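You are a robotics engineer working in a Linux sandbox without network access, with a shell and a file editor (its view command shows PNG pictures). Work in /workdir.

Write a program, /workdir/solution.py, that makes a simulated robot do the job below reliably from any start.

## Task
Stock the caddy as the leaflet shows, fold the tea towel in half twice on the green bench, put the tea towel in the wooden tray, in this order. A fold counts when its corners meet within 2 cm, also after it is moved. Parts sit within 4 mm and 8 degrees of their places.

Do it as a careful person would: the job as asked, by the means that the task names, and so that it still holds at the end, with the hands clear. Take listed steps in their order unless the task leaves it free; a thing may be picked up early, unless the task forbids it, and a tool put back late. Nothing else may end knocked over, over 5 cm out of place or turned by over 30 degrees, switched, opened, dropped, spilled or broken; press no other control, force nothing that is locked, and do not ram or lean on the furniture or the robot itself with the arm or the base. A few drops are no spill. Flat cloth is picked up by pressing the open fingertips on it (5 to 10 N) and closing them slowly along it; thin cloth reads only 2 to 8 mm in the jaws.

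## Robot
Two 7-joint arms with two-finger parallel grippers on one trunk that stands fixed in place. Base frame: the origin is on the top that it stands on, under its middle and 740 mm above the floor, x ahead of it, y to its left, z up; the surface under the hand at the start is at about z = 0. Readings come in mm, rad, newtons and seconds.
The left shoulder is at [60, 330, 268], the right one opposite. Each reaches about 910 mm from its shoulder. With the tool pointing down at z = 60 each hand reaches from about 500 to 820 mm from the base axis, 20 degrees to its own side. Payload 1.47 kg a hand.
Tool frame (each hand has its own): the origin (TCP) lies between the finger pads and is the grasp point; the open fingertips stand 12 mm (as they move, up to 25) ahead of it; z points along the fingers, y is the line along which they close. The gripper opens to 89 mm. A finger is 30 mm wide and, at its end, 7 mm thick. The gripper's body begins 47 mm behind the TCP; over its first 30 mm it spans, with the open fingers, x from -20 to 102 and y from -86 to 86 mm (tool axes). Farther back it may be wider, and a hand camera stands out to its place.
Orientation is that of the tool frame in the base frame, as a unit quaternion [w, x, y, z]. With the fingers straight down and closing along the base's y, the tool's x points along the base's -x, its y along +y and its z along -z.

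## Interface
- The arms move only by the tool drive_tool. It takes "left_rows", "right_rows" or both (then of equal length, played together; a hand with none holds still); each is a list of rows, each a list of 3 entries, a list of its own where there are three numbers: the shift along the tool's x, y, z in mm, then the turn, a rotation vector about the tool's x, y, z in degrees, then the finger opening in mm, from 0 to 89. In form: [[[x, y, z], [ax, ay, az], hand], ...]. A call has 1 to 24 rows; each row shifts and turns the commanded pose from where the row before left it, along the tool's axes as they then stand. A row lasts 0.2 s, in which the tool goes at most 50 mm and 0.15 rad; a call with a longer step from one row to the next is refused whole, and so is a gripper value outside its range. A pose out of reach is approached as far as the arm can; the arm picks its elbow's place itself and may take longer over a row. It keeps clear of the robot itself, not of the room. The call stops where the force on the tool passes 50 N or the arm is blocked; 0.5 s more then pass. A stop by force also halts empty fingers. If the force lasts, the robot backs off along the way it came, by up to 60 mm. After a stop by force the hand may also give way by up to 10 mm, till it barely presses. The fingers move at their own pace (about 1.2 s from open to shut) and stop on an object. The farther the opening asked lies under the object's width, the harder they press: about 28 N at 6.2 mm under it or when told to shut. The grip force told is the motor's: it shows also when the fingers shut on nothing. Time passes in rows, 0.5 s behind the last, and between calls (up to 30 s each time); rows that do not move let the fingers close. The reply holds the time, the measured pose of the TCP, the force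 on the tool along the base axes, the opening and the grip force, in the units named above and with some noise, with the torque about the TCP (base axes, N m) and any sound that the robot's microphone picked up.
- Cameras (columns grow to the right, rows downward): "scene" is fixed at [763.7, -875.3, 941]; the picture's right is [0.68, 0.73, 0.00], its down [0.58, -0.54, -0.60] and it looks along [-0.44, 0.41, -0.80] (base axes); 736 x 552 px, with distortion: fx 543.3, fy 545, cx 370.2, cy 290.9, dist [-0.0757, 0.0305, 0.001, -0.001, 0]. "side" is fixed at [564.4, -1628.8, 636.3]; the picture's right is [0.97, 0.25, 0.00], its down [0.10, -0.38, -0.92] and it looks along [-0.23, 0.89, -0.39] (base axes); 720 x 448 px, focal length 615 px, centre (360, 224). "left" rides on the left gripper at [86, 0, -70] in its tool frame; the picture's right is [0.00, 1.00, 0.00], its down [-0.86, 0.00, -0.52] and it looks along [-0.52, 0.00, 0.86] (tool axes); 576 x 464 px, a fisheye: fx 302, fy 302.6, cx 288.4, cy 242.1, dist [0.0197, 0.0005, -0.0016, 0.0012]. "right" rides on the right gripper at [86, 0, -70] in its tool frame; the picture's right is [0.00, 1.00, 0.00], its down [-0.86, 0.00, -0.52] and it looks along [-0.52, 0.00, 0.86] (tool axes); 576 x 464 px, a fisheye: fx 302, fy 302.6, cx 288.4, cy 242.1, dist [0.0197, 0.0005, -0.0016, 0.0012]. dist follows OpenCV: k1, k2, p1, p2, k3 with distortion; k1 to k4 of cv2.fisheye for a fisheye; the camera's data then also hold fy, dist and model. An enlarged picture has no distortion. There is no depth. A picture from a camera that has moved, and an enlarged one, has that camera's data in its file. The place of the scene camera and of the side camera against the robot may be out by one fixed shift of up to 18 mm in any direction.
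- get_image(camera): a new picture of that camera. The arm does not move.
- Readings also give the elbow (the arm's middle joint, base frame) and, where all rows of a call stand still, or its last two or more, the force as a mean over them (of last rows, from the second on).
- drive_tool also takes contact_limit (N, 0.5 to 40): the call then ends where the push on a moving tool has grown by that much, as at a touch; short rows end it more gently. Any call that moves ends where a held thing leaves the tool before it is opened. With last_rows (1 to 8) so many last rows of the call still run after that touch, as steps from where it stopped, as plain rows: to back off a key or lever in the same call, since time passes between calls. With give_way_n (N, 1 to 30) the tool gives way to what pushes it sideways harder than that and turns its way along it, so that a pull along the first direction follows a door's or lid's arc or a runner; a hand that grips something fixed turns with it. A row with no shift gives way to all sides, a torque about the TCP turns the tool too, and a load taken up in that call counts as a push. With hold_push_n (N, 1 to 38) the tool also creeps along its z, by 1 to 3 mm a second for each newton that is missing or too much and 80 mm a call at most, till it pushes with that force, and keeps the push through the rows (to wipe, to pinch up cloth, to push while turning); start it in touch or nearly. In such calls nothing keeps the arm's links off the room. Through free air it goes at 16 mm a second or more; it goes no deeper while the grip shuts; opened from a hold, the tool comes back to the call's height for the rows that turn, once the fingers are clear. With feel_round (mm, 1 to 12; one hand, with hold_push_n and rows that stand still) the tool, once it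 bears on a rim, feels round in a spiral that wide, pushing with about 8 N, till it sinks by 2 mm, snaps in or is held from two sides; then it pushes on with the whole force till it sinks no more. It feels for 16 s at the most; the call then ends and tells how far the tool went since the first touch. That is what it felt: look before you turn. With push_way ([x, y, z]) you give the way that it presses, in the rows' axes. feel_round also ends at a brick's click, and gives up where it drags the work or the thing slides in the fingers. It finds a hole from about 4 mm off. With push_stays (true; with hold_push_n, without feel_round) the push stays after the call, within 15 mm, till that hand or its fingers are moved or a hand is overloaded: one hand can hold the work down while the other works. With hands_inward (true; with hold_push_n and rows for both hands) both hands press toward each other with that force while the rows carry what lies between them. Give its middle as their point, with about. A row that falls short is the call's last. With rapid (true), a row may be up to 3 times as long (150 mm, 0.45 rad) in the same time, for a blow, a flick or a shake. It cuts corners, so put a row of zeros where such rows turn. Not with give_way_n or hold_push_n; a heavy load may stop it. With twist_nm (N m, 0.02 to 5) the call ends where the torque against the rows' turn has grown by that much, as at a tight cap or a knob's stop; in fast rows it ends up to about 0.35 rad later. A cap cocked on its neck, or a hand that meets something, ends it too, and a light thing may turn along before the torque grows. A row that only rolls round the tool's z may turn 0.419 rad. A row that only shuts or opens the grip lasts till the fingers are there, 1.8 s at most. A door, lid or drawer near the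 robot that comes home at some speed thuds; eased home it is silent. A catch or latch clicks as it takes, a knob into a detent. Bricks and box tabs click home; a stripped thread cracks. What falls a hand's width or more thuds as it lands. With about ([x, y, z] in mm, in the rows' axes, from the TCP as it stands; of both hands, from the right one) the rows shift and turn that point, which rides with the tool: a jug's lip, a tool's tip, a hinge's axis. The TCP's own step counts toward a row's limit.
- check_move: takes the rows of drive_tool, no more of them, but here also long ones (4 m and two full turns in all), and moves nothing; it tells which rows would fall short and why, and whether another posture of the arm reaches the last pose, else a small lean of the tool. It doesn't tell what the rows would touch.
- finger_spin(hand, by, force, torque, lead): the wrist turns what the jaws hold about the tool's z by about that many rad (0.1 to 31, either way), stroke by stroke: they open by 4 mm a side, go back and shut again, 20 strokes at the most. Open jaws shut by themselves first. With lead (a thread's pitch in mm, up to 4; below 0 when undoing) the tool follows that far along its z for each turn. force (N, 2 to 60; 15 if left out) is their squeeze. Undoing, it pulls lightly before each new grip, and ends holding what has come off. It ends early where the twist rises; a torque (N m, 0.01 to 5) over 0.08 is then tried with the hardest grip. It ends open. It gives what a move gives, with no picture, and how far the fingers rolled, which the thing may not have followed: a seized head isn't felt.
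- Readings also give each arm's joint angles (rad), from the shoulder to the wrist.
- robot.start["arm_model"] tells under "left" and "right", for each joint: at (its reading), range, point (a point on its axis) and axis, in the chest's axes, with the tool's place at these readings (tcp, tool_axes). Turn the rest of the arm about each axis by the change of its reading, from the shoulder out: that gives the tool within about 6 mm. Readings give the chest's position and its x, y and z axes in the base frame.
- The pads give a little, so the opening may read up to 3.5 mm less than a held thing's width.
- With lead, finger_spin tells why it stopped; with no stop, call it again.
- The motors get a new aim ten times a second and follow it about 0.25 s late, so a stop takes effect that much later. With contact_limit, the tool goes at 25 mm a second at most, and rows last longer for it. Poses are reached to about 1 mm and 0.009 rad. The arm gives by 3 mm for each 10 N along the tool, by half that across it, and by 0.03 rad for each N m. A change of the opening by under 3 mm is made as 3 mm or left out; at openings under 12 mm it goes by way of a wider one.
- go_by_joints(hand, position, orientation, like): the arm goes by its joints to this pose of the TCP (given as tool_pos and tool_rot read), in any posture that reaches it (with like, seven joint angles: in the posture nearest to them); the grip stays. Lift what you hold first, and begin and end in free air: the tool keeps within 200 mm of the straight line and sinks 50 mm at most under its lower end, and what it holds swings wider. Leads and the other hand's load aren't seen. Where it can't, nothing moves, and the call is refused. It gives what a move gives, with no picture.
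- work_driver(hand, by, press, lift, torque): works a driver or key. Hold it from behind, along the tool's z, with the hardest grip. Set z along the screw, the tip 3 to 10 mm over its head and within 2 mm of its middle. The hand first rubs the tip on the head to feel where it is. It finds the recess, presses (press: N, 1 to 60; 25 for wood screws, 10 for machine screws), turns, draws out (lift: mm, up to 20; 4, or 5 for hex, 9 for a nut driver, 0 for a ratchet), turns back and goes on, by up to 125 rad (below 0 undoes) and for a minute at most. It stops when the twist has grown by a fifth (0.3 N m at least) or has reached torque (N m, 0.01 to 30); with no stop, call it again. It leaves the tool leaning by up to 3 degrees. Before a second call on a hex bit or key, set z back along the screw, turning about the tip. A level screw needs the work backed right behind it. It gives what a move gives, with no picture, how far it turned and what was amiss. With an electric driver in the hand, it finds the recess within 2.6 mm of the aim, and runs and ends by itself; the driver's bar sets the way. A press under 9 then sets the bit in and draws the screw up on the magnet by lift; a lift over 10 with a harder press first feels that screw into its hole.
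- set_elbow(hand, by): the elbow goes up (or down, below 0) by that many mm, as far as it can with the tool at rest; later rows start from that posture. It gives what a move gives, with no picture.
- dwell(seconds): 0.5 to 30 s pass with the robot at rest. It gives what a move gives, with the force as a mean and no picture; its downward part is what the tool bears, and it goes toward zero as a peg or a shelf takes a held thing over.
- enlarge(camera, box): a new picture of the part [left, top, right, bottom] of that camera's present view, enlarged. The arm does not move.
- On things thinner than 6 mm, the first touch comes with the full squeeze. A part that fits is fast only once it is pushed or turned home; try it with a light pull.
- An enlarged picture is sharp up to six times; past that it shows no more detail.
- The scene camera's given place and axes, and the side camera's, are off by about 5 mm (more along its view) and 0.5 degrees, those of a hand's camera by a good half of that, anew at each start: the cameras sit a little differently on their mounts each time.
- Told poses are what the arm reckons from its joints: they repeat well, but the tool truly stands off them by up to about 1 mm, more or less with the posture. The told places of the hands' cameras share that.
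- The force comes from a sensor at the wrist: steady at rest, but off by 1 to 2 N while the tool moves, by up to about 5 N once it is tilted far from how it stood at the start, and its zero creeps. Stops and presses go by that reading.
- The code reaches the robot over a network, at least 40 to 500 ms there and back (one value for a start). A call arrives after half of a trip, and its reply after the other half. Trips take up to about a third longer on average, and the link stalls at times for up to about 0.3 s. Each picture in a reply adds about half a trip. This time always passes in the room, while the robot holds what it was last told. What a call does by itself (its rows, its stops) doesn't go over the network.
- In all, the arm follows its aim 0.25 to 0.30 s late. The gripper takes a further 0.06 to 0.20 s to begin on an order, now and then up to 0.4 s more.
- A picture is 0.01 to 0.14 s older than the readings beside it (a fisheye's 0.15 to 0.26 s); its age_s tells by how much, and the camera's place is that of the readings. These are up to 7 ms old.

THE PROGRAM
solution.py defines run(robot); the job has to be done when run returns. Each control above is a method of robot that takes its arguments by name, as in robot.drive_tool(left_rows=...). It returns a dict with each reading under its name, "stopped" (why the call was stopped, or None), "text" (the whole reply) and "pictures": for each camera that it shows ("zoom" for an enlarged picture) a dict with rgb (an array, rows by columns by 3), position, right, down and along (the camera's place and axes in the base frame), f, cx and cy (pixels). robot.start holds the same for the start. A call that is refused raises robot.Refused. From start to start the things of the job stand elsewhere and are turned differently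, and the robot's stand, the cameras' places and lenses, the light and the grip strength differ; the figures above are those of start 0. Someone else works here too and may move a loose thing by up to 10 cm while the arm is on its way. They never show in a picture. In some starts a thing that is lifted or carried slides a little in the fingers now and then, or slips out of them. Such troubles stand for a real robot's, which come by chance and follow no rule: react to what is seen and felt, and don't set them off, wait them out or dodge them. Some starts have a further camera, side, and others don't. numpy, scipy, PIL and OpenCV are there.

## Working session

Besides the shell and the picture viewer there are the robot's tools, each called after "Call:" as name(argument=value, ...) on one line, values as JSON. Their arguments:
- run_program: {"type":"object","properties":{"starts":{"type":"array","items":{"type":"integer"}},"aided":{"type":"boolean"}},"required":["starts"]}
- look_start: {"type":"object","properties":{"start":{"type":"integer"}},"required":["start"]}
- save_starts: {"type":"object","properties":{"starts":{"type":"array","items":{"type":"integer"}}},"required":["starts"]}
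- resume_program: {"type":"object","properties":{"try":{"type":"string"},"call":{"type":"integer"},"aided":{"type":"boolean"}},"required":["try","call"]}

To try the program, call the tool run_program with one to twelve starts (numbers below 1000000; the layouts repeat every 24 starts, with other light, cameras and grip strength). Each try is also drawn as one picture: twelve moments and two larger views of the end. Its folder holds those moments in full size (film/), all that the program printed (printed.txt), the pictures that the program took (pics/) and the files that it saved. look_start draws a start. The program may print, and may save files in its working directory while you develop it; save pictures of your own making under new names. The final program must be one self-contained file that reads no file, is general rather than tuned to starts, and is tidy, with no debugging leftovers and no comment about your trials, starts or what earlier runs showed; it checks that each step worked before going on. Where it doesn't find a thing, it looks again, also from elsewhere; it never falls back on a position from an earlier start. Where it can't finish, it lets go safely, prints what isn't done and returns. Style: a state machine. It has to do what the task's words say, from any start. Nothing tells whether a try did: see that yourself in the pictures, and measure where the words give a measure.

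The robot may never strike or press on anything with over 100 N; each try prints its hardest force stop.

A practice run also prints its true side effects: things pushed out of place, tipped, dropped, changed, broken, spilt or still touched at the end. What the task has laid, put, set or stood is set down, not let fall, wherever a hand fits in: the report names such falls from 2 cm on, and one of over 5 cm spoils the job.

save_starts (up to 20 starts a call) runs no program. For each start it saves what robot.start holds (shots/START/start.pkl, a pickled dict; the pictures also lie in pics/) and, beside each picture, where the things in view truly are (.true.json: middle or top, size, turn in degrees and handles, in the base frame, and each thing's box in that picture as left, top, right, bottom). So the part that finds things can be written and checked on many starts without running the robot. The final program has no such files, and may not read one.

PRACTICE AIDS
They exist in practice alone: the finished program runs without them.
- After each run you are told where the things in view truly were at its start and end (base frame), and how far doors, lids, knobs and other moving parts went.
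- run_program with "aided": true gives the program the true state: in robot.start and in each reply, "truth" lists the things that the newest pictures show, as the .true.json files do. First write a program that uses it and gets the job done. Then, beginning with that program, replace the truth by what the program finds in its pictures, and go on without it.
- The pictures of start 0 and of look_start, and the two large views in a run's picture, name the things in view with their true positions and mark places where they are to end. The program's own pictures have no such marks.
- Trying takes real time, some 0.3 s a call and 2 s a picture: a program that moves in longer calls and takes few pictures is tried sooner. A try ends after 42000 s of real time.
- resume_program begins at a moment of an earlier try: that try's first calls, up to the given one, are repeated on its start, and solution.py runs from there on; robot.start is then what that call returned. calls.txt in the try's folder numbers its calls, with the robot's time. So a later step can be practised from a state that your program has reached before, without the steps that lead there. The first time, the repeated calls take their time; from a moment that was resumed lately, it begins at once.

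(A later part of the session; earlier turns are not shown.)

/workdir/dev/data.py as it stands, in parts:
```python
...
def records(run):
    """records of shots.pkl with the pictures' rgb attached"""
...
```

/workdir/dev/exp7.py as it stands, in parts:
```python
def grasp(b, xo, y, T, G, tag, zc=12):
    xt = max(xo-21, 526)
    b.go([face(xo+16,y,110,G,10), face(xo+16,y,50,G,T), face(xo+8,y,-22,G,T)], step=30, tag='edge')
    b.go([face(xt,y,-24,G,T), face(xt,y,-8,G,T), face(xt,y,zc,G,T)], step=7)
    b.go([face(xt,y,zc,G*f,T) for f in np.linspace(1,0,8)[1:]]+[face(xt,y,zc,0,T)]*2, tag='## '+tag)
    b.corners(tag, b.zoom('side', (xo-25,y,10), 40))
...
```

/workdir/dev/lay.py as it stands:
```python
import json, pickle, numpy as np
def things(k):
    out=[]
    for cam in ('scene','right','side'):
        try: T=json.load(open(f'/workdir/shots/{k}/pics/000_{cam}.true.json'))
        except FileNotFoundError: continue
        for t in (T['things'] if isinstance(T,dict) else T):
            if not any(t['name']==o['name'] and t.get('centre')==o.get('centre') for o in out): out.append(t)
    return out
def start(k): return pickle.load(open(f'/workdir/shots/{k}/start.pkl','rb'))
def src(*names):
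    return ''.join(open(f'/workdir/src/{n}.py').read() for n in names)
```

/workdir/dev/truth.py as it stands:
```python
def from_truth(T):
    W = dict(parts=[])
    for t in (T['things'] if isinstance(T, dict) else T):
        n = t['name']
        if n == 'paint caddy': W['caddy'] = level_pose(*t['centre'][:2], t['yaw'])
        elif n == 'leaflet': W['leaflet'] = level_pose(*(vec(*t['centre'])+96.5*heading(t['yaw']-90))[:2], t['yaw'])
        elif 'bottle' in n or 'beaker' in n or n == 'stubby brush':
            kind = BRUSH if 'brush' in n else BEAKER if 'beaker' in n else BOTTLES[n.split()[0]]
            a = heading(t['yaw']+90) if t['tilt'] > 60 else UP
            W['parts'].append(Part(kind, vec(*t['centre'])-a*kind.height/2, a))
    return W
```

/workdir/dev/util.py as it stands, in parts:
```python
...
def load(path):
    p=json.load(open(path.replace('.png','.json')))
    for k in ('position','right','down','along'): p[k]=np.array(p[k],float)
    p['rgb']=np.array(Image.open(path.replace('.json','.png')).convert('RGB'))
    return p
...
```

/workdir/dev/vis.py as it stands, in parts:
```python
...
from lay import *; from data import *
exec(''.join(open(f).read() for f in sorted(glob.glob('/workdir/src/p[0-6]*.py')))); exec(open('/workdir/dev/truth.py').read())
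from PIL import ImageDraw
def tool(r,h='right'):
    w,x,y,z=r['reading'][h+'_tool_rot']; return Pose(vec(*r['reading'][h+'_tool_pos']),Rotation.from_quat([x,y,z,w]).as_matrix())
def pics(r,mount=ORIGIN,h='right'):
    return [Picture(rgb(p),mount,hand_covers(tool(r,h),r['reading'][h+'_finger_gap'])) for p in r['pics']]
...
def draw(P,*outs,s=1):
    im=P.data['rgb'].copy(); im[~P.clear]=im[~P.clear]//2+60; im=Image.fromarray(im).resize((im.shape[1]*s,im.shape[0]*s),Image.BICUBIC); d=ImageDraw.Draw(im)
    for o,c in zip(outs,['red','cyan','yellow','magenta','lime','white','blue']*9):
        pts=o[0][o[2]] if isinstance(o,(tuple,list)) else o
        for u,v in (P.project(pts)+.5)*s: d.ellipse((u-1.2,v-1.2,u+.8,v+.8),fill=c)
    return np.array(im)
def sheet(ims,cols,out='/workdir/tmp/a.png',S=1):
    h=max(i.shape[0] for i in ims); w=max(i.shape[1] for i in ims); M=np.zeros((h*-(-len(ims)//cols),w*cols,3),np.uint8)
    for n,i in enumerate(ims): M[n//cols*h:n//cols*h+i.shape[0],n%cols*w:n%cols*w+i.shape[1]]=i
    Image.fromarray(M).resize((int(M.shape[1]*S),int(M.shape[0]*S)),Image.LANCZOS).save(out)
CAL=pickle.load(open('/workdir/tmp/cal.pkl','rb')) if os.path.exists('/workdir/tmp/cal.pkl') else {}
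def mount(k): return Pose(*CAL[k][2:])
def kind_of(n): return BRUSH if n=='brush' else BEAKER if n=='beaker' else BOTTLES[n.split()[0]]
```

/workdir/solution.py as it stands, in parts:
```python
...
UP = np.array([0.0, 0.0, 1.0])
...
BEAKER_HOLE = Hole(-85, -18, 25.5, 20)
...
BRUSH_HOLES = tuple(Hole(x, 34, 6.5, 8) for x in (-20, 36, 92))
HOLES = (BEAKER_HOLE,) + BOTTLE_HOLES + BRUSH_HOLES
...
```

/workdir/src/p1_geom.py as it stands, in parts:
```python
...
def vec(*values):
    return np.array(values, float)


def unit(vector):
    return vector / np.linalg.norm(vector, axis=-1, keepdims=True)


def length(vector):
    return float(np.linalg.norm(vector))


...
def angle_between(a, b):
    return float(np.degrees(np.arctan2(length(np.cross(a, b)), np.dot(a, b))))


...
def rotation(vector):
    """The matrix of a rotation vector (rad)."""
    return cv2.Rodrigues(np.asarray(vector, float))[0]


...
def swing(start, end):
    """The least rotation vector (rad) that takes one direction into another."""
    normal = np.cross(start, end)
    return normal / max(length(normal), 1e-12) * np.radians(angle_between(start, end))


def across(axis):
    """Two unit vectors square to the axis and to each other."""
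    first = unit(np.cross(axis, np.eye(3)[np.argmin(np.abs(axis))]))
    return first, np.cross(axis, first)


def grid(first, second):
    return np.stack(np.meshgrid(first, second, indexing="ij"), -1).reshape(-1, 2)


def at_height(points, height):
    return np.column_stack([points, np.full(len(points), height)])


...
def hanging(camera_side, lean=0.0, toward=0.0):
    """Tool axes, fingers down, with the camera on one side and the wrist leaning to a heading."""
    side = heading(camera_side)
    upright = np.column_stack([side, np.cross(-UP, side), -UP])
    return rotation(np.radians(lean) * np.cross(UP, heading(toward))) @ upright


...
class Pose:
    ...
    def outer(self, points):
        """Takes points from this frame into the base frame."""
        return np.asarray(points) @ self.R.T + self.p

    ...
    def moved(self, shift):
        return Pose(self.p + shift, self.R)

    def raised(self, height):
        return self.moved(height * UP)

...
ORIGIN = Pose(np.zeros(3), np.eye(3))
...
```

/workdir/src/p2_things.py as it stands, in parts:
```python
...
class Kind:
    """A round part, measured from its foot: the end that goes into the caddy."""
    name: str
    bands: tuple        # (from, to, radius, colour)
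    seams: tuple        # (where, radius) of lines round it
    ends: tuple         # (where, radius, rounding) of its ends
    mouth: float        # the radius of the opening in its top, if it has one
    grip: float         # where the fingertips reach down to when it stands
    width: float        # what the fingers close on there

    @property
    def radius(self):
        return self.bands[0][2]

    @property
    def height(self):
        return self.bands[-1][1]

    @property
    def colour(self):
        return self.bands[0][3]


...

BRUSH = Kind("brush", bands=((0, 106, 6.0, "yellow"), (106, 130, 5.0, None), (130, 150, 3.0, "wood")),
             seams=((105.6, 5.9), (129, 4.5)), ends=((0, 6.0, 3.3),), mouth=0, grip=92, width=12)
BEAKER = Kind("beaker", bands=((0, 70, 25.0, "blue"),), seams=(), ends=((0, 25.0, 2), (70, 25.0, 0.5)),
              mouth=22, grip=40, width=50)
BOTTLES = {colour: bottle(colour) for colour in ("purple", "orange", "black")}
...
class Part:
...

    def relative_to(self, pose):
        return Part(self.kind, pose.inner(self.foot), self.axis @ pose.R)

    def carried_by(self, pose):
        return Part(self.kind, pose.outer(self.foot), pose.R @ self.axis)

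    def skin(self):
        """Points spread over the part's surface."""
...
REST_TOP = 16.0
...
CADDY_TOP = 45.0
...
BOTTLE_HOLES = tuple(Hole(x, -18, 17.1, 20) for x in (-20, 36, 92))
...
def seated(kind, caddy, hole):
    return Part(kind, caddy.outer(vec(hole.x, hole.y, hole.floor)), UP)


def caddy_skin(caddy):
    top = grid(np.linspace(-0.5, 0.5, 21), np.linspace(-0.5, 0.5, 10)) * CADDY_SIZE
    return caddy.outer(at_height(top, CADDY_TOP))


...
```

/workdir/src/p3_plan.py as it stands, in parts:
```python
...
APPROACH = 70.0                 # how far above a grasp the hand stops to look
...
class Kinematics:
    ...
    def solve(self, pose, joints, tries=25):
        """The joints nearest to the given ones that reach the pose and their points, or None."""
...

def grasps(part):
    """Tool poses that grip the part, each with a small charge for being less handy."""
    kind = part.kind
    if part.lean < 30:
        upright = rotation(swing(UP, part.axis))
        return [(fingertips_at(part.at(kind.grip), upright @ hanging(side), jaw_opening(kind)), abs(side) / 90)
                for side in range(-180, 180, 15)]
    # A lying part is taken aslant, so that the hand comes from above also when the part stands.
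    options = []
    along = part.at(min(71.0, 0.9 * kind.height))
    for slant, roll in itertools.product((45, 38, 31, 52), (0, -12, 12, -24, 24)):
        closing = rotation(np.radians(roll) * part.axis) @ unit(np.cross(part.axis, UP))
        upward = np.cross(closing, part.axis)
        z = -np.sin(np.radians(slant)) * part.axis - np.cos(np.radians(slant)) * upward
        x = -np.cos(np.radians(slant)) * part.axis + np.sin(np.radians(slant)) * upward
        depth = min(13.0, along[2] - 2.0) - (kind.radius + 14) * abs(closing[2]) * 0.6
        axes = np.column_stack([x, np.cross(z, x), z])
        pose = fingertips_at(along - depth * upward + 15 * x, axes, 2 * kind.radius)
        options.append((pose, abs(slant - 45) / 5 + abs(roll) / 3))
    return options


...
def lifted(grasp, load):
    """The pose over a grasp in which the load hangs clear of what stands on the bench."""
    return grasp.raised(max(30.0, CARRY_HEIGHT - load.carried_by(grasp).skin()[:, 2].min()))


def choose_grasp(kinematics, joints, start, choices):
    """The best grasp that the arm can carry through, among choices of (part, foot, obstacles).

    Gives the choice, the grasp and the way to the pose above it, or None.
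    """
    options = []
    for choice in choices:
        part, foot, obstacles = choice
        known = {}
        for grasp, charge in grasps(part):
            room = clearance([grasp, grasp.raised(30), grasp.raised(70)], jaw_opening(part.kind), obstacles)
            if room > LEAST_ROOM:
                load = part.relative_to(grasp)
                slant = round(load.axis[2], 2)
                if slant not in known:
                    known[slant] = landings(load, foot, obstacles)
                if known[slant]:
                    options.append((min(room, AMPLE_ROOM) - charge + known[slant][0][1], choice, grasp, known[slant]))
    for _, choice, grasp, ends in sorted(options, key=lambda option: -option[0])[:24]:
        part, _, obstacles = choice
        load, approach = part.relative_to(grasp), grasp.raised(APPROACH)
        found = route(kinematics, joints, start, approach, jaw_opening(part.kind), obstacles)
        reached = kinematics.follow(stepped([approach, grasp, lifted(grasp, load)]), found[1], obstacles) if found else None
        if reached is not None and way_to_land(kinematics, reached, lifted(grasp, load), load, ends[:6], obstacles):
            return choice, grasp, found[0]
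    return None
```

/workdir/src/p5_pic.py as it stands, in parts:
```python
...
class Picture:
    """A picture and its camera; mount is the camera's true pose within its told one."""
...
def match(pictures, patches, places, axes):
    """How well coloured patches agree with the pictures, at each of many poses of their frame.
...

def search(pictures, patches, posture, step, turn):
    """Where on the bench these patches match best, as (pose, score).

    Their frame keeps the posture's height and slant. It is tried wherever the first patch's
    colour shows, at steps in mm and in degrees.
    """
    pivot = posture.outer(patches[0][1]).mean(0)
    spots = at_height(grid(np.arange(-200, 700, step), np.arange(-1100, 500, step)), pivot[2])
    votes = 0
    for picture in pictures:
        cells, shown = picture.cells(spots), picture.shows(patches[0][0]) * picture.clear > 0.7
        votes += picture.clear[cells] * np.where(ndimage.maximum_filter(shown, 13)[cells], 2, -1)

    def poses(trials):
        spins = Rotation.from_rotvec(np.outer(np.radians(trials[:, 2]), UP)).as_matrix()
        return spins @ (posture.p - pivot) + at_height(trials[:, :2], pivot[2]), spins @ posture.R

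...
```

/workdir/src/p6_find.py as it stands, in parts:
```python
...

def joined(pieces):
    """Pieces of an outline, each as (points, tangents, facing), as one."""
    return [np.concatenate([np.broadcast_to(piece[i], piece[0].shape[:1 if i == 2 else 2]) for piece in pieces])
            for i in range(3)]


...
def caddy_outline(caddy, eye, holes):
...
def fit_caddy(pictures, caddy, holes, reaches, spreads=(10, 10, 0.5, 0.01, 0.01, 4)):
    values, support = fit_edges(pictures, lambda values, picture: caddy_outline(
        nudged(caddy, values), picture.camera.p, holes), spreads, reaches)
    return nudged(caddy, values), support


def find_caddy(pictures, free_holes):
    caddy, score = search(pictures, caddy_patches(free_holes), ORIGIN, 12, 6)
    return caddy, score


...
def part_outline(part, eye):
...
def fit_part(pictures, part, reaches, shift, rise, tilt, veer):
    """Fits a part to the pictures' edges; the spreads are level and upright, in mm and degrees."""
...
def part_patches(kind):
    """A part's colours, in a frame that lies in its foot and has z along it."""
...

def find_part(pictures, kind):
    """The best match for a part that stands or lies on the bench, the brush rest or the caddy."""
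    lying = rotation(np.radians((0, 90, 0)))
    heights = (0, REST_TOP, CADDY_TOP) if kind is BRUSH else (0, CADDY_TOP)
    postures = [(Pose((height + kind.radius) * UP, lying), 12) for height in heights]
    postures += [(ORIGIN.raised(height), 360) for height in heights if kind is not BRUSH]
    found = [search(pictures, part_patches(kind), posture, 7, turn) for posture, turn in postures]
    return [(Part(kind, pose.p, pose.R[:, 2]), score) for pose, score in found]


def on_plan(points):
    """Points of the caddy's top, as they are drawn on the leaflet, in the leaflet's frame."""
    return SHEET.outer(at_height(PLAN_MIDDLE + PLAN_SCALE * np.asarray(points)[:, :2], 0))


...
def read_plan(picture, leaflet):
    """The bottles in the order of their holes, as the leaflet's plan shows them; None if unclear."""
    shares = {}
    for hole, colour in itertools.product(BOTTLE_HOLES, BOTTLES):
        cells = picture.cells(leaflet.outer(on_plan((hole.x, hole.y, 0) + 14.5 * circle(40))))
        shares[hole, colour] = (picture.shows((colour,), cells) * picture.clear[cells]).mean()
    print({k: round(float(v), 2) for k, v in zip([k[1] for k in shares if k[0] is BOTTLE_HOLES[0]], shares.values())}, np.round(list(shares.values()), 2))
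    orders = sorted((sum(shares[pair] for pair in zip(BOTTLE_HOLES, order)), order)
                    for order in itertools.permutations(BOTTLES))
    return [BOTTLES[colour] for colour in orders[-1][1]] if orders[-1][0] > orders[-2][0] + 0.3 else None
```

```bash
cd /workdir && python3 - <<'E'
s=open('src/p5_pic.py').read()
s=s.replace('''def search(pictures, patches, posture, step, turn):
    """Where on the bench these patches match best, as (pose, score).

    Their frame keeps the posture's height and slant. It is tried wherever the first patch's
    colour shows, at steps in mm and in degrees.
    """
    pivot = posture.outer(patches[0][1]).mean(0)
    spots = at_height(grid(np.arange(-200, 700, step), np.arange(-1100, 500, step)), pivot[2])
''','''def search(pictures, patches, posture, area, step, turn):
    """Where in an area (its least and greatest x and y) these patches match best: (pose, score).

    Their frame keeps the posture's height and slant. It is tried wherever the first patch's
    colour shows, at steps in mm and in degrees.
    """
    pivot = posture.outer(patches[0][1]).mean(0)
    spots = at_height(grid(*[np.arange(low, high, step) for low, high in zip(*area)]), pivot[2])
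''')
open('src/p5_pic.py','w').write(s)
s=open('src/p2_things.py').read()
s=s.replace('(130, 150, 3.0, "wood")),','(130, 143, 4.0, "wood"),\n                             (143, 150, 2.0, None)),')
s=s.replace('''    def relative_to(self, pose):''','''    @property
    def frame(self):
        return Pose(self.foot, np.column_stack([*across(self.axis), self.axis]))

    def relative_to(self, pose):''')
open('src/p2_things.py','w').write(s)
s=open('src/p6_find.py').read()
s=s.replace("ORIGIN, 12, 6","ORIGIN, RIGHT_SIDE, 12, 6").replace("def joined(","RIGHT_SIDE = ((-200, -1100), (600, -100))       # what the right hand can reach of the bench\n\n\ndef joined(",1)
a=s.index('def find_part('); b=s.index('def on_plan')
s=s[:a]+'''def agreement(pictures, patches, pose):
    return match(pictures, patches, pose.p[None], pose.R[None])[0]


def refit(pictures, part, reaches):
    """A part that stands or lies somewhere, fitted closer, and how well it then fits (0 to 1)."""
    rise, tilt = (0.7, 0.3) if part.lean < 5 else (5, 3)
    part, support = fit_part(pictures, part, reaches, 4, rise, tilt, 5)
    return part, support * agreement(pictures, part_patches(part.kind), part.frame)


def find_part(pictures, kind, caddy):
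    """The best match for a part that stands or lies on the bench, the brush rest or the caddy."""
    top = caddy_skin(caddy)[:, :2]
    bases = [(0, RIGHT_SIDE), (CADDY_TOP, (top.min(0), top.max(0)))] + [(REST_TOP, RIGHT_SIDE)] * (kind is BRUSH)
    found = []
    for height, area in bases:
        postures = [(Pose((height + kind.radius) * UP, rotation(np.radians((0, 90, 0)))), 12)]
        for posture, turn in postures + [(ORIGIN.raised(height), 360)] * (kind is not BRUSH):
            pose, _ = search(pictures, part_patches(kind), posture, area, 7, turn)
            found.append(refit(pictures, Part(kind, pose.p, pose.R[:, 2]), (6, 5, 4, 3, 2)))
    return found


'''+s[b:]
s=s.replace('''    print({k: round(float(v), 2) for k, v in zip([k[1] for k in shares if k[0] is BOTTLE_HOLES[0]], shares.values())}, np.round(list(shares.values()), 2))
''','').replace("+ 0.3 else","+ 0.15 else")
open('src/p6_find.py','w').write(s)
E
cat > tmp/v6.py <<'E'
exec(open('/workdir/dev/vis.py').read())
for k in sorted(RUNS):
    R=records(RUNS[k]); W=from_truth(things(k)); V=[pics(r,mount(k)) for r in R[:4]]; t=time.time(); F=[V[i][0] for i in (0,1,3)]; c=Pose(*CAL[k][:2]); line=''
    for K in [BRUSH]*3+[BEAKER,*BOTTLES.values()]:
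        f=find_part(F,K,c); f.sort(key=lambda x:-x[1]); line+=' | '+K.name[:2]+' '+' '.join('%.2f(%.0f)'%(s,min(length(p.middle-q.middle) for q in W['parts'] if q.kind is K)) for p,s in f[:2])
        F=[Picture(P.data,mount(k),[*P.covers,f[0][0].skin()]) for P in F] if K is BRUSH else F
    print(k,'t%.0f'%(time.time()-t),line)
E
python3 tmp/v6.py
```

```text
1 t5  | br 0.68(2) 0.15(51) | br 0.70(2) 0.15(51) | br 0.64(2) 0.05(656) | be 0.74(1) 0.19(13) | pu 0.66(2) 0.13(494) | or 0.63(2) 0.12(82) | bl 0.75(3) 0.21(439)
4 t5  | br 0.71(2) 0.22(66) | br 0.72(1) 0.22(66) | br 0.70(2) 0.10(43) | be 0.72(1) 0.18(17) | pu 0.72(3) 0.17(412) | or 0.62(3) 0.13(456) | bl 0.73(3) 0.14(445)
5 t5  | br 0.70(2) 0.19(40) | br 0.71(2) 0.16(27) | br 0.63(2) 0.12(51) | be 0.74(2) 0.29(17) | pu 0.73(1) 0.11(99) | or 0.63(2) 0.08(53) | bl 0.72(2) 0.17(521)
6 t6  | br 0.55(3) 0.13(56) | br 0.54(2) 0.11(63) | br 0.51(2) 0.10(46) | be 0.53(1) 0.12(18) | pu 0.54(3) 0.16(443) | or 0.57(2) 0.10(95) | bl 0.60(2) 0.20(810)
7 t5  | br 0.76(3) 0.14(49) | br 0.71(3) 0.14(52) | br 0.71(2) 0.11(63) | be 0.72(2) 0.18(18) | pu 0.65(4) 0.14(460) | or 0.57(2) 0.08(49) | bl 0.69(3) 0.21(532)
9 t6  | br 0.65(3) 0.16(27) | br 0.68(3) 0.18(39) | br 0.62(3) 0.14(42) | be 0.67(2) 0.18(19) | pu 0.72(3) 0.14(405) | or 0.61(3) 0.07(75) | bl 0.75(3) 0.18(492)
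10 t6  | br 0.71(1) 0.20(55) | br 0.71(1) 0.12(70) | br 0.68(2) 0.20(18) | be 0.79(0) 0.22(14) | pu 0.71(2) 0.14(530) | or 0.62(1) 0.07(79) | bl 0.75(2) 0.24(543)
13 t6  | br 0.67(3) 0.11(74) | br 0.53(3) 0.11(74) | br 0.54(3) 0.15(64) | be 0.71(2) 0.18(21) | pu 0.70(3) 0.15(82) | or 0.55(3) 0.08(44) | bl 0.78(3) 0.10(499)
15 t6  | br 0.70(2) 0.13(64) | br 0.70(2) 0.13(64) | br 0.42(2) 0.12(61) | be 0.66(2) 0.25(24) | pu 0.71(2) 0.12(430) | or 0.65(2) 0.10(475) | bl 0.69(2) 0.20(534)
16 t6  | br 0.66(2) 0.66(2) | br 0.64(3) 0.63(2) | br 0.49(2) 0.20(66) | be 0.70(2) 0.24(15) | pu 0.63(3) 0.15(476) | or 0.52(2) 0.08(89) | bl 0.68(3) 0.22(423)
19 t6  | br 0.71(2) 0.68(2) | br 0.69(2) 0.06(26) | br 0.68(2) 0.68(2) | be 0.78(2) 0.17(16) | pu 0.68(3) 0.11(47) | or 0.64(2) 0.08(49) | bl 0.74(3) 0.14(389)
20 t5  | br 0.53(3) 0.18(55) | br 0.52(3) 0.17(64) | br 0.59(3) 0.17(65) | be 0.64(1) 0.25(14) | pu 0.64(3) 0.11(495) | or 0.59(4) 0.11(52) | bl 0.69(3) 0.20(479)
```

```bash
cd /workdir && cat > tmp/v7.py <<'E'
exec(open('/workdir/dev/vis.py').read())
import collections
O=collections.defaultdict(list); ims=[]
for k in sorted(RUNS):
    R=records(RUNS[k]); c=Pose(*CAL[k][:2]); m=mount(k)
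    for i,r in enumerate(R):
        if r['tag']!='held' or R[i+1]['tag']!='hover': continue
        K=kind_of(r['kind']); pre,hov=R[i-1],R[i+1]; load=Part(K,r['lfoot'],r['laxis']); key=K.name.split()[-1]
        if abs(hov['reading']['right_finger_gap']-K.width)>3: continue
        q,s0=fit_part(pics(pre,m)[1:],Part(K,r['foot'],r['axis']),(5,3,2,1,.7),5,5,3,3)
        a,s1=fit_part(pics(r,m),load.carried_by(tool(r)),(6,4,3,2,1,.7),4,4,3,3); a=a.relative_to(tool(r))
        b,s2=fit_part(pics(hov,m),a.carried_by(tool(hov)),(3,2,1,.7),4,4,3,3); bb=b; b=b.relative_to(tool(hov))
        h=HOLES[r['hole']]; c2,s3=fit_caddy(pics(hov,m),c,[h]+[x for x in HOLES if x!=h and (x in BOTTLE_HOLES and (K is BRUSH or K is BEAKER or x.x>h.x))],(5,3,2,1,.7),(4,4,3,.01,.01,1))
        O[key].append(np.r_[q.foot[2]-r['foot'][2],q.lean-angle_between(r['axis'],UP),s0, a.foot-load.foot,np.degrees(swing(load.axis,a.axis))[1],s1, b.foot-a.foot,s2,c2.p[2],s3])
        if key=='brush' and len(ims)<4 and k in(4,9): P=pics(hov,m); ims+=[draw(x,part_outline(bb,x.camera.p),caddy_outline(c2,x.camera.p,HOLES)) for x in P]
        if key!='brush' and k==4 and len(ims)<8: P=pics(hov,m); ims+=[draw(x,part_outline(bb,x.camera.p),caddy_outline(c2,x.camera.p,HOLES)) for x in P]
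np.set_printoptions(suppress=True,linewidth=200)
print('pre dz dlean sup | held dfoot(tool xyz) pitch sup | hover-held xyz sup | caddy z sup')
for n,v in O.items():
    v=np.array(v); print(n,len(v),'\n ',np.median(v,0).round(2),'\n ',(1.48*np.median(abs(v-np.median(v,0)),0)).round(2),'\n ',v.min(0).round(2),'\n ',v.max(0).round(2))
sheet(ims,4,S=.8)
E
python3 tmp/v7.py
```

```text
pre dz dlean sup | held dfoot(tool xyz) pitch sup | hover-held xyz sup | caddy z sup
brush 34 
  [-0.47  0.1   0.98 -0.29  1.12  1.23 -0.49  0.96 -0.7  -0.06  0.18  0.95  0.43  0.97] 
  [0.42 0.23 0.01 1.14 1.16 1.28 1.01 0.02 0.33 0.54 0.88 0.04 0.29 0.02] 
  [-2.7  -1.09  0.89 -2.56 -0.85 -1.27 -4.2   0.82 -1.65 -1.17 -2.18  0.86 -0.11  0.83] 
  [0.43 0.6  0.99 1.82 3.71 3.04 1.54 0.99 0.68 1.05 3.26 0.99 1.67 0.99]
beaker 11 
  [ 0.24  0.09  0.99 -0.81  1.02  0.02  0.02  0.9  -0.02  0.36 -0.05  0.92  0.22  0.78] 
  [0.57 0.07 0.   1.1  0.91 0.48 0.27 0.04 0.36 0.49 0.19 0.04 0.39 0.04] 
  [-0.81  0.04  0.96 -2.32 -0.61 -1.83 -1.05  0.69 -0.52 -0.63 -0.56  0.76 -0.04  0.73] 
  [0.9  0.26 0.99 0.76 2.61 0.92 0.54 0.93 1.16 0.95 0.34 0.99 1.02 0.84]
bottle 25 
  [ 0.71  0.19  0.97  0.12  0.39  0.77 -0.12  0.81 -0.27  0.27  0.67  0.81 -0.12  0.73] 
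  [0.52 0.06 0.03 0.88 0.83 0.62 0.17 0.06 0.76 0.22 0.9  0.05 0.45 0.06] 
  [-0.34  0.12  0.68 -1.2  -1.06 -0.61 -0.79  0.66 -2.86 -0.54 -0.7   0.31 -3.7   0.46] 
  [2.24 2.67 0.99 1.61 2.73 2.97 0.16 0.96 1.86 0.54 6.13 0.96 0.77 0.81]
```

View /workdir/tmp/a.png

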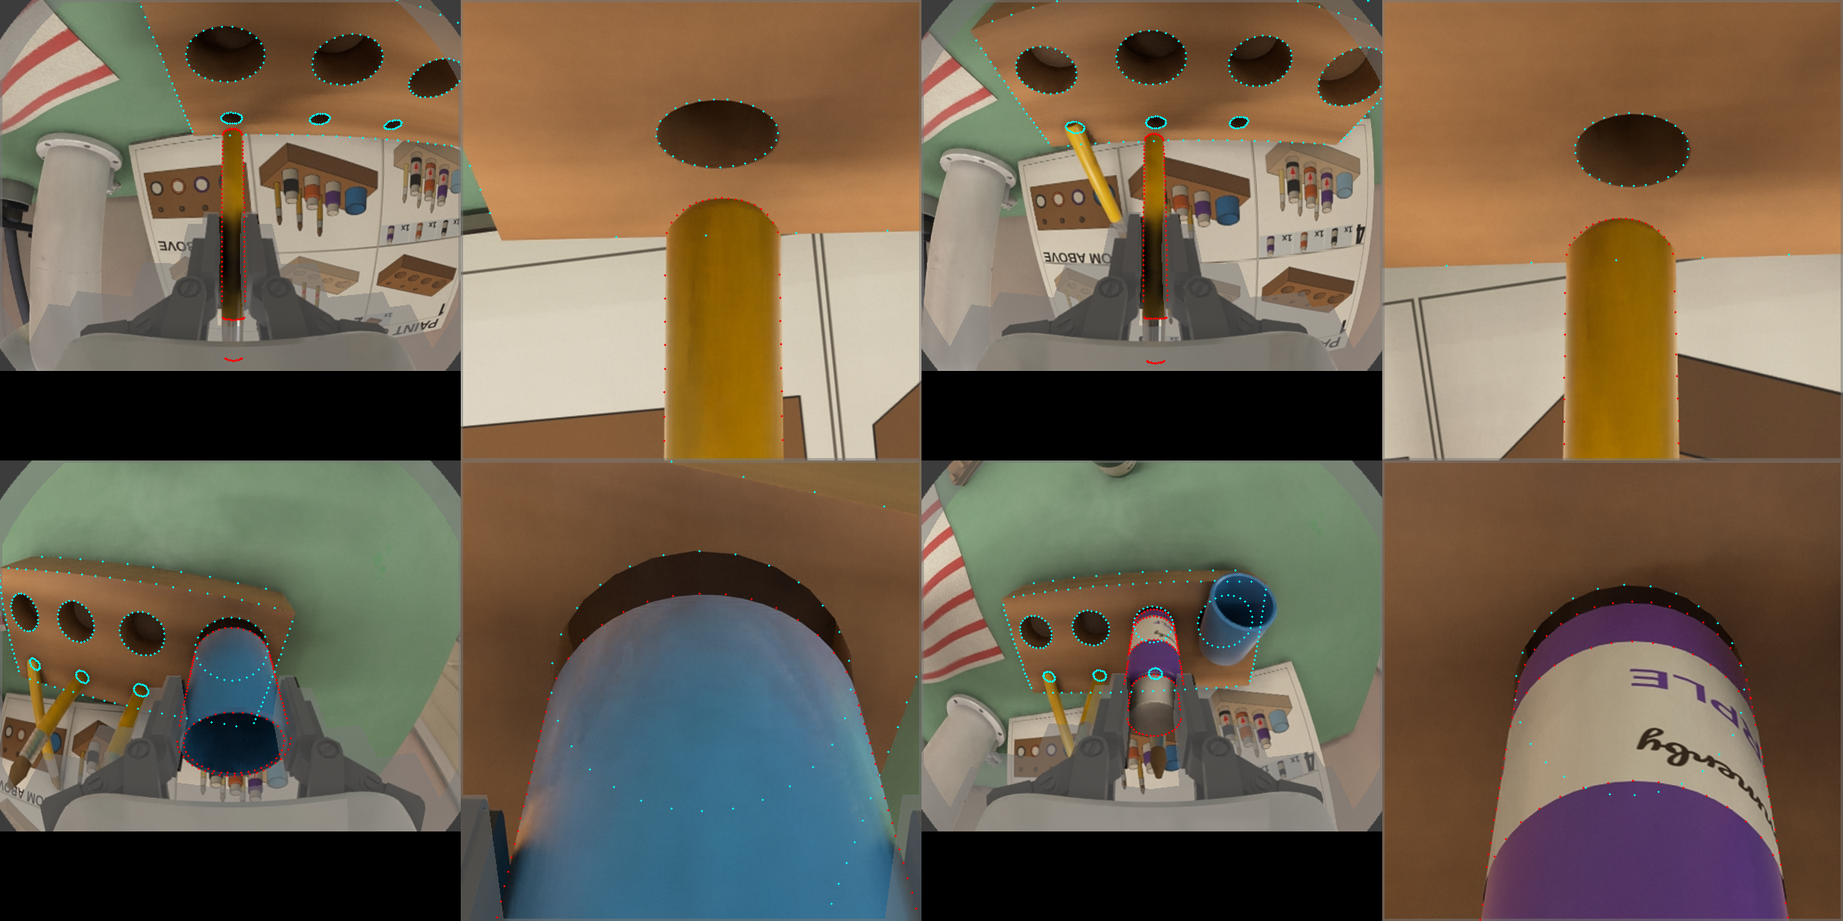

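```bash
cd /workdir && cat tmp/t.py; tail -12 runs/018_start16/log.txt | cut -c1-250; tail -5 runs/018_start16/printed.txt | cut -c1-400; grep -h joints runs/018_*/log.txt | wc -l
```

```text
import sys,time; sys.path.insert(0,'/workdir/dev')
from lay import *
exec(src('p0_head','p1_geom','p2_things','p3_plan')); exec(open('/workdir/dev/truth.py').read())
for k in range(int(sys.argv[1]),24,2):
    W=from_truth(things(k)); st=start(k); K=Kinematics(st,'right'); caddy=W['caddy']; parts=W['parts']
    fixed=[caddy_skin(caddy),leaflet_skin(W['leaflet'])]
    home=Pose(vec(340,-680,260),hanging(0)); qh=K.solve(home,vec(0.67,0.61,-1.84,2.01,0.6,1.36,-1.38),100)[0]
    out=[]; t0=time.time(); free=list(BRUSH_HOLES)[::-1]; placed=[]
    for kind in [BRUSH]*3+[BEAKER]+list(BOTTLES.values()):
        hole=free[0] if kind is BRUSH else BEAKER_HOLE if kind is BEAKER else BOTTLE_HOLES[list(BOTTLES.values()).index(kind)]
        ch=[(part,seated(kind,caddy,hole).foot,np.vstack(fixed+[p.skin() for p in parts+placed if p is not part])) for part in parts if part.kind is kind]
        r=choose_grasp(K,qh,home,ch)
        if r is None: out.append('FAIL'); part=ch[0][0]
        else:
            (part,foot,obs),g,way=r; load=part.relative_to(g); q=K.follow(way+stepped([way[-1],g,lifted(g,load)]),qh,obs)
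            put,w2=way_to_land(K,q,lifted(g,load),load,landings(load,foot,obs),obs)
            c=clearance([g,g.raised(30),g.raised(70)],jaw_opening(kind),obs); room=clearance([put,put.raised(30),put.raised(70),put.backed(40)],kind.width+8,obs)
            out.append('%2d/%2d r%3d a%2d s%4d'%(c,room,round(np.degrees(np.arcsin(g.R[2,1]))),90.5-angle_between(load.axis,vec(0,0,-1)),angle_of(put.R@vec(1,0,-1))) if kind is BRUSH else '%2d/%2d s%4d'%(min(c,99),room,angle_of(put.R@vec(1,0,-1))))
        parts=[p for p in parts if p is not part]; placed.append(seated(kind,caddy,hole))
        if kind is BRUSH: free.remove(hole)
    print('%2d'%k,'|'.join(out),'%.0fs'%(time.time()-t0),flush=True)
travel 49.5  [369.7, -690.3, 340.3] err [-0.3, -0.3, 0.3] 0.27deg F [0.0, 0.5, -0.2] gap 88.8 0.1 q [0.41, 0.66, -1.7, 1.59, 0.52, 1.68, -1.29]
## brush
pre 52.7  [382.3, -586.0, 106.4] err [-0.7, -0.4, -0.9] 0.23deg F [0.3, 0.6, 0.3] gap 24.4 0.1 q [0.87, 0.24, -1.81, 2.62, 1.51, 0.91, -2.33]
down 55.7  [383.0, -585.6, 37.3] err [-0.0, -0.0, 0.0] 0.24deg F [0.4, 0.7, 0.0] gap 24.4 0.2 q [0.22, 0.44, -1.15, 2.58, 1.76, 1.04, -2.54]
## grip 57.4  [382.8, -585.7, 37.1] err [-0.2, -0.1, -0.2] 0.32deg F [0.5, 0.6, 0.1] gap 12.0 16.8 q [0.22, 0.44, -1.15, 2.58, 1.75, 1.04, -2.53]
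lift 58.8  [382.4, -585.4, 81.4] err [-0.6, 0.2, 1.0] 0.25deg F [0.4, 0.7, -0.3] gap 12.0 17.1 q [0.48, 0.16, -1.4, 2.61, 1.56, 0.83, -2.42]
hover 64.0  [193.1, -623.9, 135.6] err [1.1, 0.3, 0.6] 0.29deg F [0.1, 0.0, 0.0] gap 12.0 17.2 q [-0.47, 0.09, -0.31, 2.31, -0.51, 1.38, -0.52]
   truly held [[0.2, -0.0, 0.4]]
## try off 3.0 (3.1, [-2.8 -1.3]) depth 9.4 66.6  [189.2, -625.5, 113.6]  F [0.1, 0.2, 0.2] gap 12.0 17.3 q [-0.48, 0.13, -0.32, 2.34, -0.52, 1.32, -0.51]
## seat 7.8 69.0 stopped in row 9 (right hand): the force on the tool changed by as much as  [190.0, -625.3, 85.9] err [-2.0, -1.1, -0.1] 0.46deg F [0.2, 0.7, 0.1] gap 12.0 17.2 q [-0.49, 0.2, -0.32, 2.35, -0.51, 1.24, -0.49]
away 72.9  [217.7, -624.9, 204.3] err [-0.4, 0.4, -0.0] 0.16deg F [-0.1, 0.4, -0.1] gap 20.0 0.0 q [-0.44, 0.02, -0.29, 2.17, -0.48, 1.58, -0.58]
travel 75.7  [370.7, -691.0, 339.3] err [0.7, -1.0, -0.7] 0.39deg F [-0.1, 0.3, 0.0] gap 88.8 0.0 q [-0.49, 0.09, -0.34, 1.61, -0.08, 1.55, -0.82]
           ~~~~~~~~~~~~^^
Refused: it found no way there; nothing moved
20
```

```bash
cd /workdir && python3 - <<'E'
s=open('src/p3_plan.py').read()
s=s.replace('''def grasps(part):''','''def over(grasp, distance):
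    """The pose over a grasp from which the fingers come down without a sideways sweep."""
    closing = grasp.R[:, 1]
    return grasp.moved(distance * unit(UP - closing[2] * closing))


def grasps(part):''')
s=s.replace("[grasp, grasp.raised(30), grasp.raised(70)]","[over(grasp, d) for d in (0, 30, APPROACH)]")
s=s.replace("part.relative_to(grasp), grasp.raised(APPROACH)","part.relative_to(grasp), over(grasp, APPROACH)")
s=s.replace("return grasp.raised(max(30.0,","return over(grasp, max(30.0,")
open('src/p3_plan.py','w').write(s)
s=open('tmp/t.py').read()
s=s.replace("home=Pose(vec(340,-680,260),hanging(0)); qh=K.solve(home,vec(0.67,0.61,-1.84,2.01,0.6,1.36,-1.38),100)[0]","home=Pose(vec(370,-690,340),hanging(0,3,0)); qh=K.solve(home,vec(0.42, 0.65, -1.7, 1.6, 0.51, 1.67, -1.28),100)[0]").replace("[g,g.raised(30),g.raised(70)]","[over(g,d) for d in (0,30,70)]")
open('tmp/t.py','w').write(s)
E
(python3 tmp/t.py 0 > tmp/o0 & python3 tmp/t.py 1 > tmp/o1; wait); cat tmp/o0 tmp/o1 | sort -n
```

```text
 0  7/13 r  0 a45 s  14|18/13 r-12 a45 s  14|FAIL|26/14 s   0|32/19 s   0|31/13 s  14|92/13 s  14 2s
 1  7/13 r  0 a45 s   0| 7/13 r  0 a45 s   0|34/13 r  0 a45 s   0|21/14 s   0|73/21 s   0|99/12 s   0|46/12 s   0 4s
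 2  7/13 r  0 a45 s   0| 8/13 r  0 a45 s   0|34/13 r  0 a45 s -45|30/14 s   0|65/21 s   0|99/12 s   0|46/13 s  45 2s
 3 16/11 r 24 a38 s   0| 9/ 7 r  0 a31 s -29|13/ 8 r 12 a31 s-105|27/14 s   0|99/21 s   0|30/12 s   0|98/13 s  45 3s
 4  7/13 r  0 a45 s -14|22/16 r  0 a52 s -14|24/ 8 r  0 a31 s -90|25/14 s   0|79/20 s   0|49/12 s -14|96/12 s -14 2s
 5  7/13 r  0 a45 s   0| 7/13 r  0 a45 s   0|17/13 r 24 a45 s   0|63/14 s   0|51/21 s   0|26/12 s   0|99/13 s-135 2s
 6  7/13 r  0 a45 s   0| 7/13 r  0 a45 s   0|30/15 r  0 a52 s -14|28/14 s   0|99/21 s   0|38/12 s   0|99/12 s   0 2s
 7  8/13 r  0 a45 s   0| 8/13 r  0 a45 s   0|30/16 r  0 a52 s   0|18/14 s   0|49/21 s   0|38/12 s   0|70/12 s   0 2s
 8  7/13 r  0 a45 s   0|23/15 r  0 a52 s -14|28/13 r-12 a45 s   0|18/14 s   0|94/21 s   0|99/12 s   0|73/13 s  45 2s
 9 14/16 r 24 a52 s  14| 8/13 r  0 a45 s -14|21/ 9 r 12 a31 s  14|28/14 s   0|81/21 s   0|99/12 s -14|48/12 s -14 2s
10  7/13 r  0 a45 s   0|24/15 r  0 a52 s   0|17/16 r  0 a52 s   0|28/14 s   0|25/21 s   0|52/12 s   0|99/12 s   0 2s
11 10/13 r 12 a45 s   0| 9/10 r  0 a38 s   0|18/ 8 r 12 a31 s  14|24/14 s   0|34/21 s   0|99/12 s   0|57/12 s   0 2s
12  7/13 r  0 a45 s   0| 9/10 r  0 a38 s   0|15/11 r  0 a38 s -59|28/14 s   0|99/21 s   0|99/12 s   0|41/12 s   0 2s
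13  8/13 r  0 a45 s   0|28/12 r  0 a45 s -59|15/13 r 24 a45 s -59| 8/14 s   0|74/21 s   0|22/12 s   0|51/12 s   0 2s
14  7/13 r  0 a45 s -14| 7/13 r  0 a45 s -14|30/15 r  0 a52 s -29|28/14 s -14|35/21 s -14|99/12 s -14|87/13 s  29 2s
15  9/13 r 12 a45 s  14|16/11 r 24 a38 s  14|21/ 8 r 24 a31 s -14|35/14 s   0|76/20 s   0|40/13 s  14|85/13 s  14 6s
16  8/13 r  0 a45 s   0| 7/13 r  0 a45 s   0|15/ 9 r 12 a31 s-119|28/14 s   0|43/21 s   0|86/12 s   0|53/12 s   0 2s
17  8/13 r  0 a45 s   0| 8/13 r  0 a45 s   0|32/13 r  0 a45 s   0|28/14 s   0|56/21 s   0|99/12 s  14|44/12 s   0 2s
18  7/13 r  0 a45 s   0| 9/15 r 12 a52 s -30|17/10 r 24 a38 s   0|31/14 s   0|27/21 s   0|99/12 s   0|53/12 s   0 3s
19  8/13 r  0 a45 s   0| 8/13 r  0 a45 s   0|20/13 r  0 a45 s   0|28/14 s -14|37/21 s   0|99/12 s   0|18/13 s  45 2s
20  7/13 r  0 a45 s  14|25/15 r  0 a52 s -44|10/16 r 24 a52 s -14|28/14 s   0|98/19 s   0|59/13 s  14|59/13 s  14 3s
21  7/13 r  0 a45 s-105|27/13 r  0 a45 s   0|18/11 r 24 a38 s -75|20/14 s   0|42/20 s   0|36/12 s  14|80/12 s  14 6s
22  8/13 r  0 a45 s   0| 8/13 r  0 a45 s   0|31/11 r-12 a38 s   0|31/14 s   0|39/21 s   0|18/12 s   0|99/13 s  45 2s
23  8/13 r  0 a45 s   0|25/15 r  0 a52 s   0|30/15 r  0 a52 s   0|20/14 s   0|71/20 s   0|29/12 s  14|99/12 s  14 2s
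```

```bash
cd /workdir && sed -i "s/p\[0-6\]\*.py/p[0-8]*.py/" dev/vis.py && cat > tmp/v8.py <<'E'
exec(open('/workdir/dev/vis.py').read())
np.set_printoptions(suppress=True,precision=2,linewidth=200)
for k in map(int,sys.argv[1:]):
    R=records(RUNS[k]); m=mount(k); S=Stocking(None,None,None); F=[pics(R[i],m)[0] for i in (0,1,3)]
    S.caddy,f=find_caddy(F,HOLES); S.leaflet,f2=find_leaflet(F); S.plan={**dict.fromkeys(BRUSH_HOLES[::-1], BRUSH), BEAKER_HOLE: BEAKER, **dict(zip(BOTTLE_HOLES, BOTTLES.values()))}
    t=time.time(); print(k,'%.2f %.2f'%(f,f2),S.take_stock(F),'%.1f'%(time.time()-t))
    for r in R[3:]:
        if r['tag']=='home':
            V=pics(r,m)[:1]; t=time.time(); T=from_truth(r['truth']); c=T['caddy']
            truth=''.join('X' if any(length(p.middle-seated(kd,c,h).middle)<6 for p in T['parts']) else '.' for h,kd in S.plan.items())
            S.filled=[h for h,x in zip(S.plan,truth) if x=='X']; S.caddy=c; S.loose=[p for p in T['parts'] if min(length(p.middle-seated(kd,c,h).middle) for h,kd in S.plan.items())>6]
            fits=[]
            for h in S.plan:
                w=seated(S.plan[h].beyond(h.depth+2),c,h); U=S.unhidden(V,w); p,s=fit_part(U,w,(5,4,3,2),1.5,2,1.5,.01); fits.append('%.2f/%.1f'%(s*agreement(U,part_patches(p.kind),p.frame),length(p.foot-w.foot)))
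            print('  ',truth,*fits,'| %.2f'%fit_caddy([V[0].without([p.skin() for p in S.parts()])],c,S.free_holes,(6,4,3,2))[1],np.array([refit(S.unhidden(V,p),p,(5,4,3,2))[1] for p in S.loose]),S.take_stock(V),'%.1fs'%(time.time()-t))
        if r['tag']=='held':
            load=Part(kind_of(r['kind']),r['lfoot'],r['laxis']); t=time.time(); l,s=fit_load(pics(r,m),tool(r),load); print('      held',r['kind'],l.foot-load.foot,'%.1f %.2f %.1fs'%(angle_between(l.axis,load.axis),s,time.time()-t))
E
python3 tmp/v8.py 4 15
```

```text
4 0.64 0.89 [] 6.5
   ....... 0.01/0.6 0.01/2.3 0.01/2.5 0.00/1.3 0.01/1.5 0.03/3.3 0.01/1.5 | 0.50 [0.65 0.69 0.45 0.72 0.69 0.69 0.64] [] 0.8s
      held brush [0.35 1.54 1.14] 0.4 0.98 0.4s
   ....... 0.07/1.7 0.01/2.1 0.01/0.8 0.00/2.4 0.02/1.4 0.03/1.1 0.01/0.7 | 0.36 [0.66 0.69 0.46 0.71 0.72 0.25 0.66] ['brush'] 0.8s
      held brush [ 0.26  1.85 -0.06] 0.4 0.98 0.4s
   .X..... 0.05/3.2 0.54/4.0 0.01/2.5 0.00/1.0 0.01/1.5 0.02/1.5 0.01/1.1 | 0.40 [0.63 0.69 0.47 0.75 0.68 0.26] ['brush'] 0.7s
      held brush [-0.15  1.95  0.73] 0.9 0.98 0.4s
   .XX.... 0.04/2.9 0.54/3.2 0.52/2.0 0.00/1.5 0.01/3.1 0.02/3.0 0.01/2.0 | 0.14 [0.64 0.7  0.46 0.71 0.21] ['caddy'] 0.7s
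      held beaker [-0.9   1.56  0.15] 0.4 0.90 0.4s
   .XX.... 0.17/4.5 0.55/3.6 0.52/2.4 0.14/0.3 0.01/2.4 0.02/2.5 0.01/2.3 | 0.13 [0.2  0.72 0.46 0.7  0.24] ['caddy'] 0.7s
      held purple bottle [ 1.55  2.   -0.74] 0.4 0.97 0.5s
   .XX.... 0.11/1.9 0.56/1.2 0.26/1.7 0.15/2.7 0.05/2.4 0.03/2.1 0.01/1.3 | 0.14 [0.2  0.49 0.46 0.71 0.23] ['caddy'] 0.7s
      held orange bottle [-0.73  0.79  4.01] 1.0 0.78 0.4s
   .XX.... 0.15/1.8 0.29/1.6 0.24/1.2 0.16/1.7 0.05/2.2 0.03/0.7 0.01/1.4 | 0.11 [0.21 0.48 0.5  0.69 0.23] ['caddy'] 0.7s
      held black bottle [-0.19  1.23  4.96] 0.6 0.76 0.4s
   .XX.... 0.05/4.9 0.35/0.9 0.25/0.9 0.18/2.8 0.05/2.8 0.04/0.9 0.07/7.2 | 0.25 [0.19 0.49 0.5  0.02 0.23] ['caddy'] 0.7s
15 0.69 0.91 [] 6.1
   ....... 0.06/5.5 0.04/1.2 0.02/3.7 0.00/0.7 0.01/2.4 0.02/0.6 0.06/3.6 | 0.65 [0.82 0.72 0.46 0.62 0.61 0.67 0.69] [] 0.8s
      held brush [-0.45  0.14  2.31] 2.3 0.98 0.4s
   X...... 0.52/1.2 0.05/3.3 0.02/2.7 0.00/0.8 0.01/3.3 0.03/2.4 0.04/3.0 | 0.67 [0.78 0.71 0.47 0.64 0.64 0.7 ] [] 0.8s
      held brush [-0.82  0.14  1.05] 1.2 0.98 0.4s
   X...... 0.57/2.4 0.11/3.9 0.02/3.3 0.00/0.7 0.01/0.8 0.04/3.2 0.04/1.4 | 0.45 [0.81 0.71 0.46 0.65 0.66 0.04] ['brush'] 0.8s
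      held brush [-0.91 -0.21  2.37] 0.7 0.97 0.4s
   X.X.... 0.59/1.8 0.17/5.1 0.52/3.1 0.00/0.6 0.01/0.5 0.03/0.4 0.07/3.4 | 0.14 [0.81 0.71 0.47 0.67 0.03] ['caddy'] 0.7s
   X.X.... 0.59/3.2 0.11/3.4 0.47/2.5 0.00/0.6 0.01/0.7 0.06/3.7 0.04/4.2 | 0.14 [0.74 0.64 0.46 0.63 0.04] ['caddy'] 0.7s
      held beaker [ 0.75 -0.46  0.95] 0.3 0.84 0.4s
   X.X.... 0.56/3.0 0.13/3.0 0.45/2.8 0.45/4.6 0.01/1.3 0.03/1.0 0.03/2.3 | 0.13 [0.45 0.7  0.49 0.66 0.03] ['caddy'] 0.6s
      held purple bottle [0.26 0.2  0.23] 0.4 0.73 0.4s
   X.X.X.. 0.52/1.9 0.07/2.6 0.45/2.8 0.41/0.6 0.87/1.3 0.02/1.1 0.08/2.4 | 0.12 [0.48 0.5  0.68 0.03] ['caddy'] 0.6s
      held orange bottle [-0.61  0.57  1.54] 0.8 0.72 0.4s
   X.X.XX. 0.48/2.6 0.12/2.8 0.46/2.5 0.42/0.3 0.87/0.7 0.80/0.8 0.06/3.4 | 0.15 [0.47 0.68 0.05] ['caddy'] 0.5s
      held black bottle [-2.66 -0.18  4.74] 0.3 0.74 0.4s
   X.X.XX. 0.49/3.0 0.13/1.0 0.42/2.6 0.41/1.9 0.87/1.4 0.82/2.5 0.03/1.4 | 0.18 [0.46 0.07 0.05] ['caddy'] 0.5s
```

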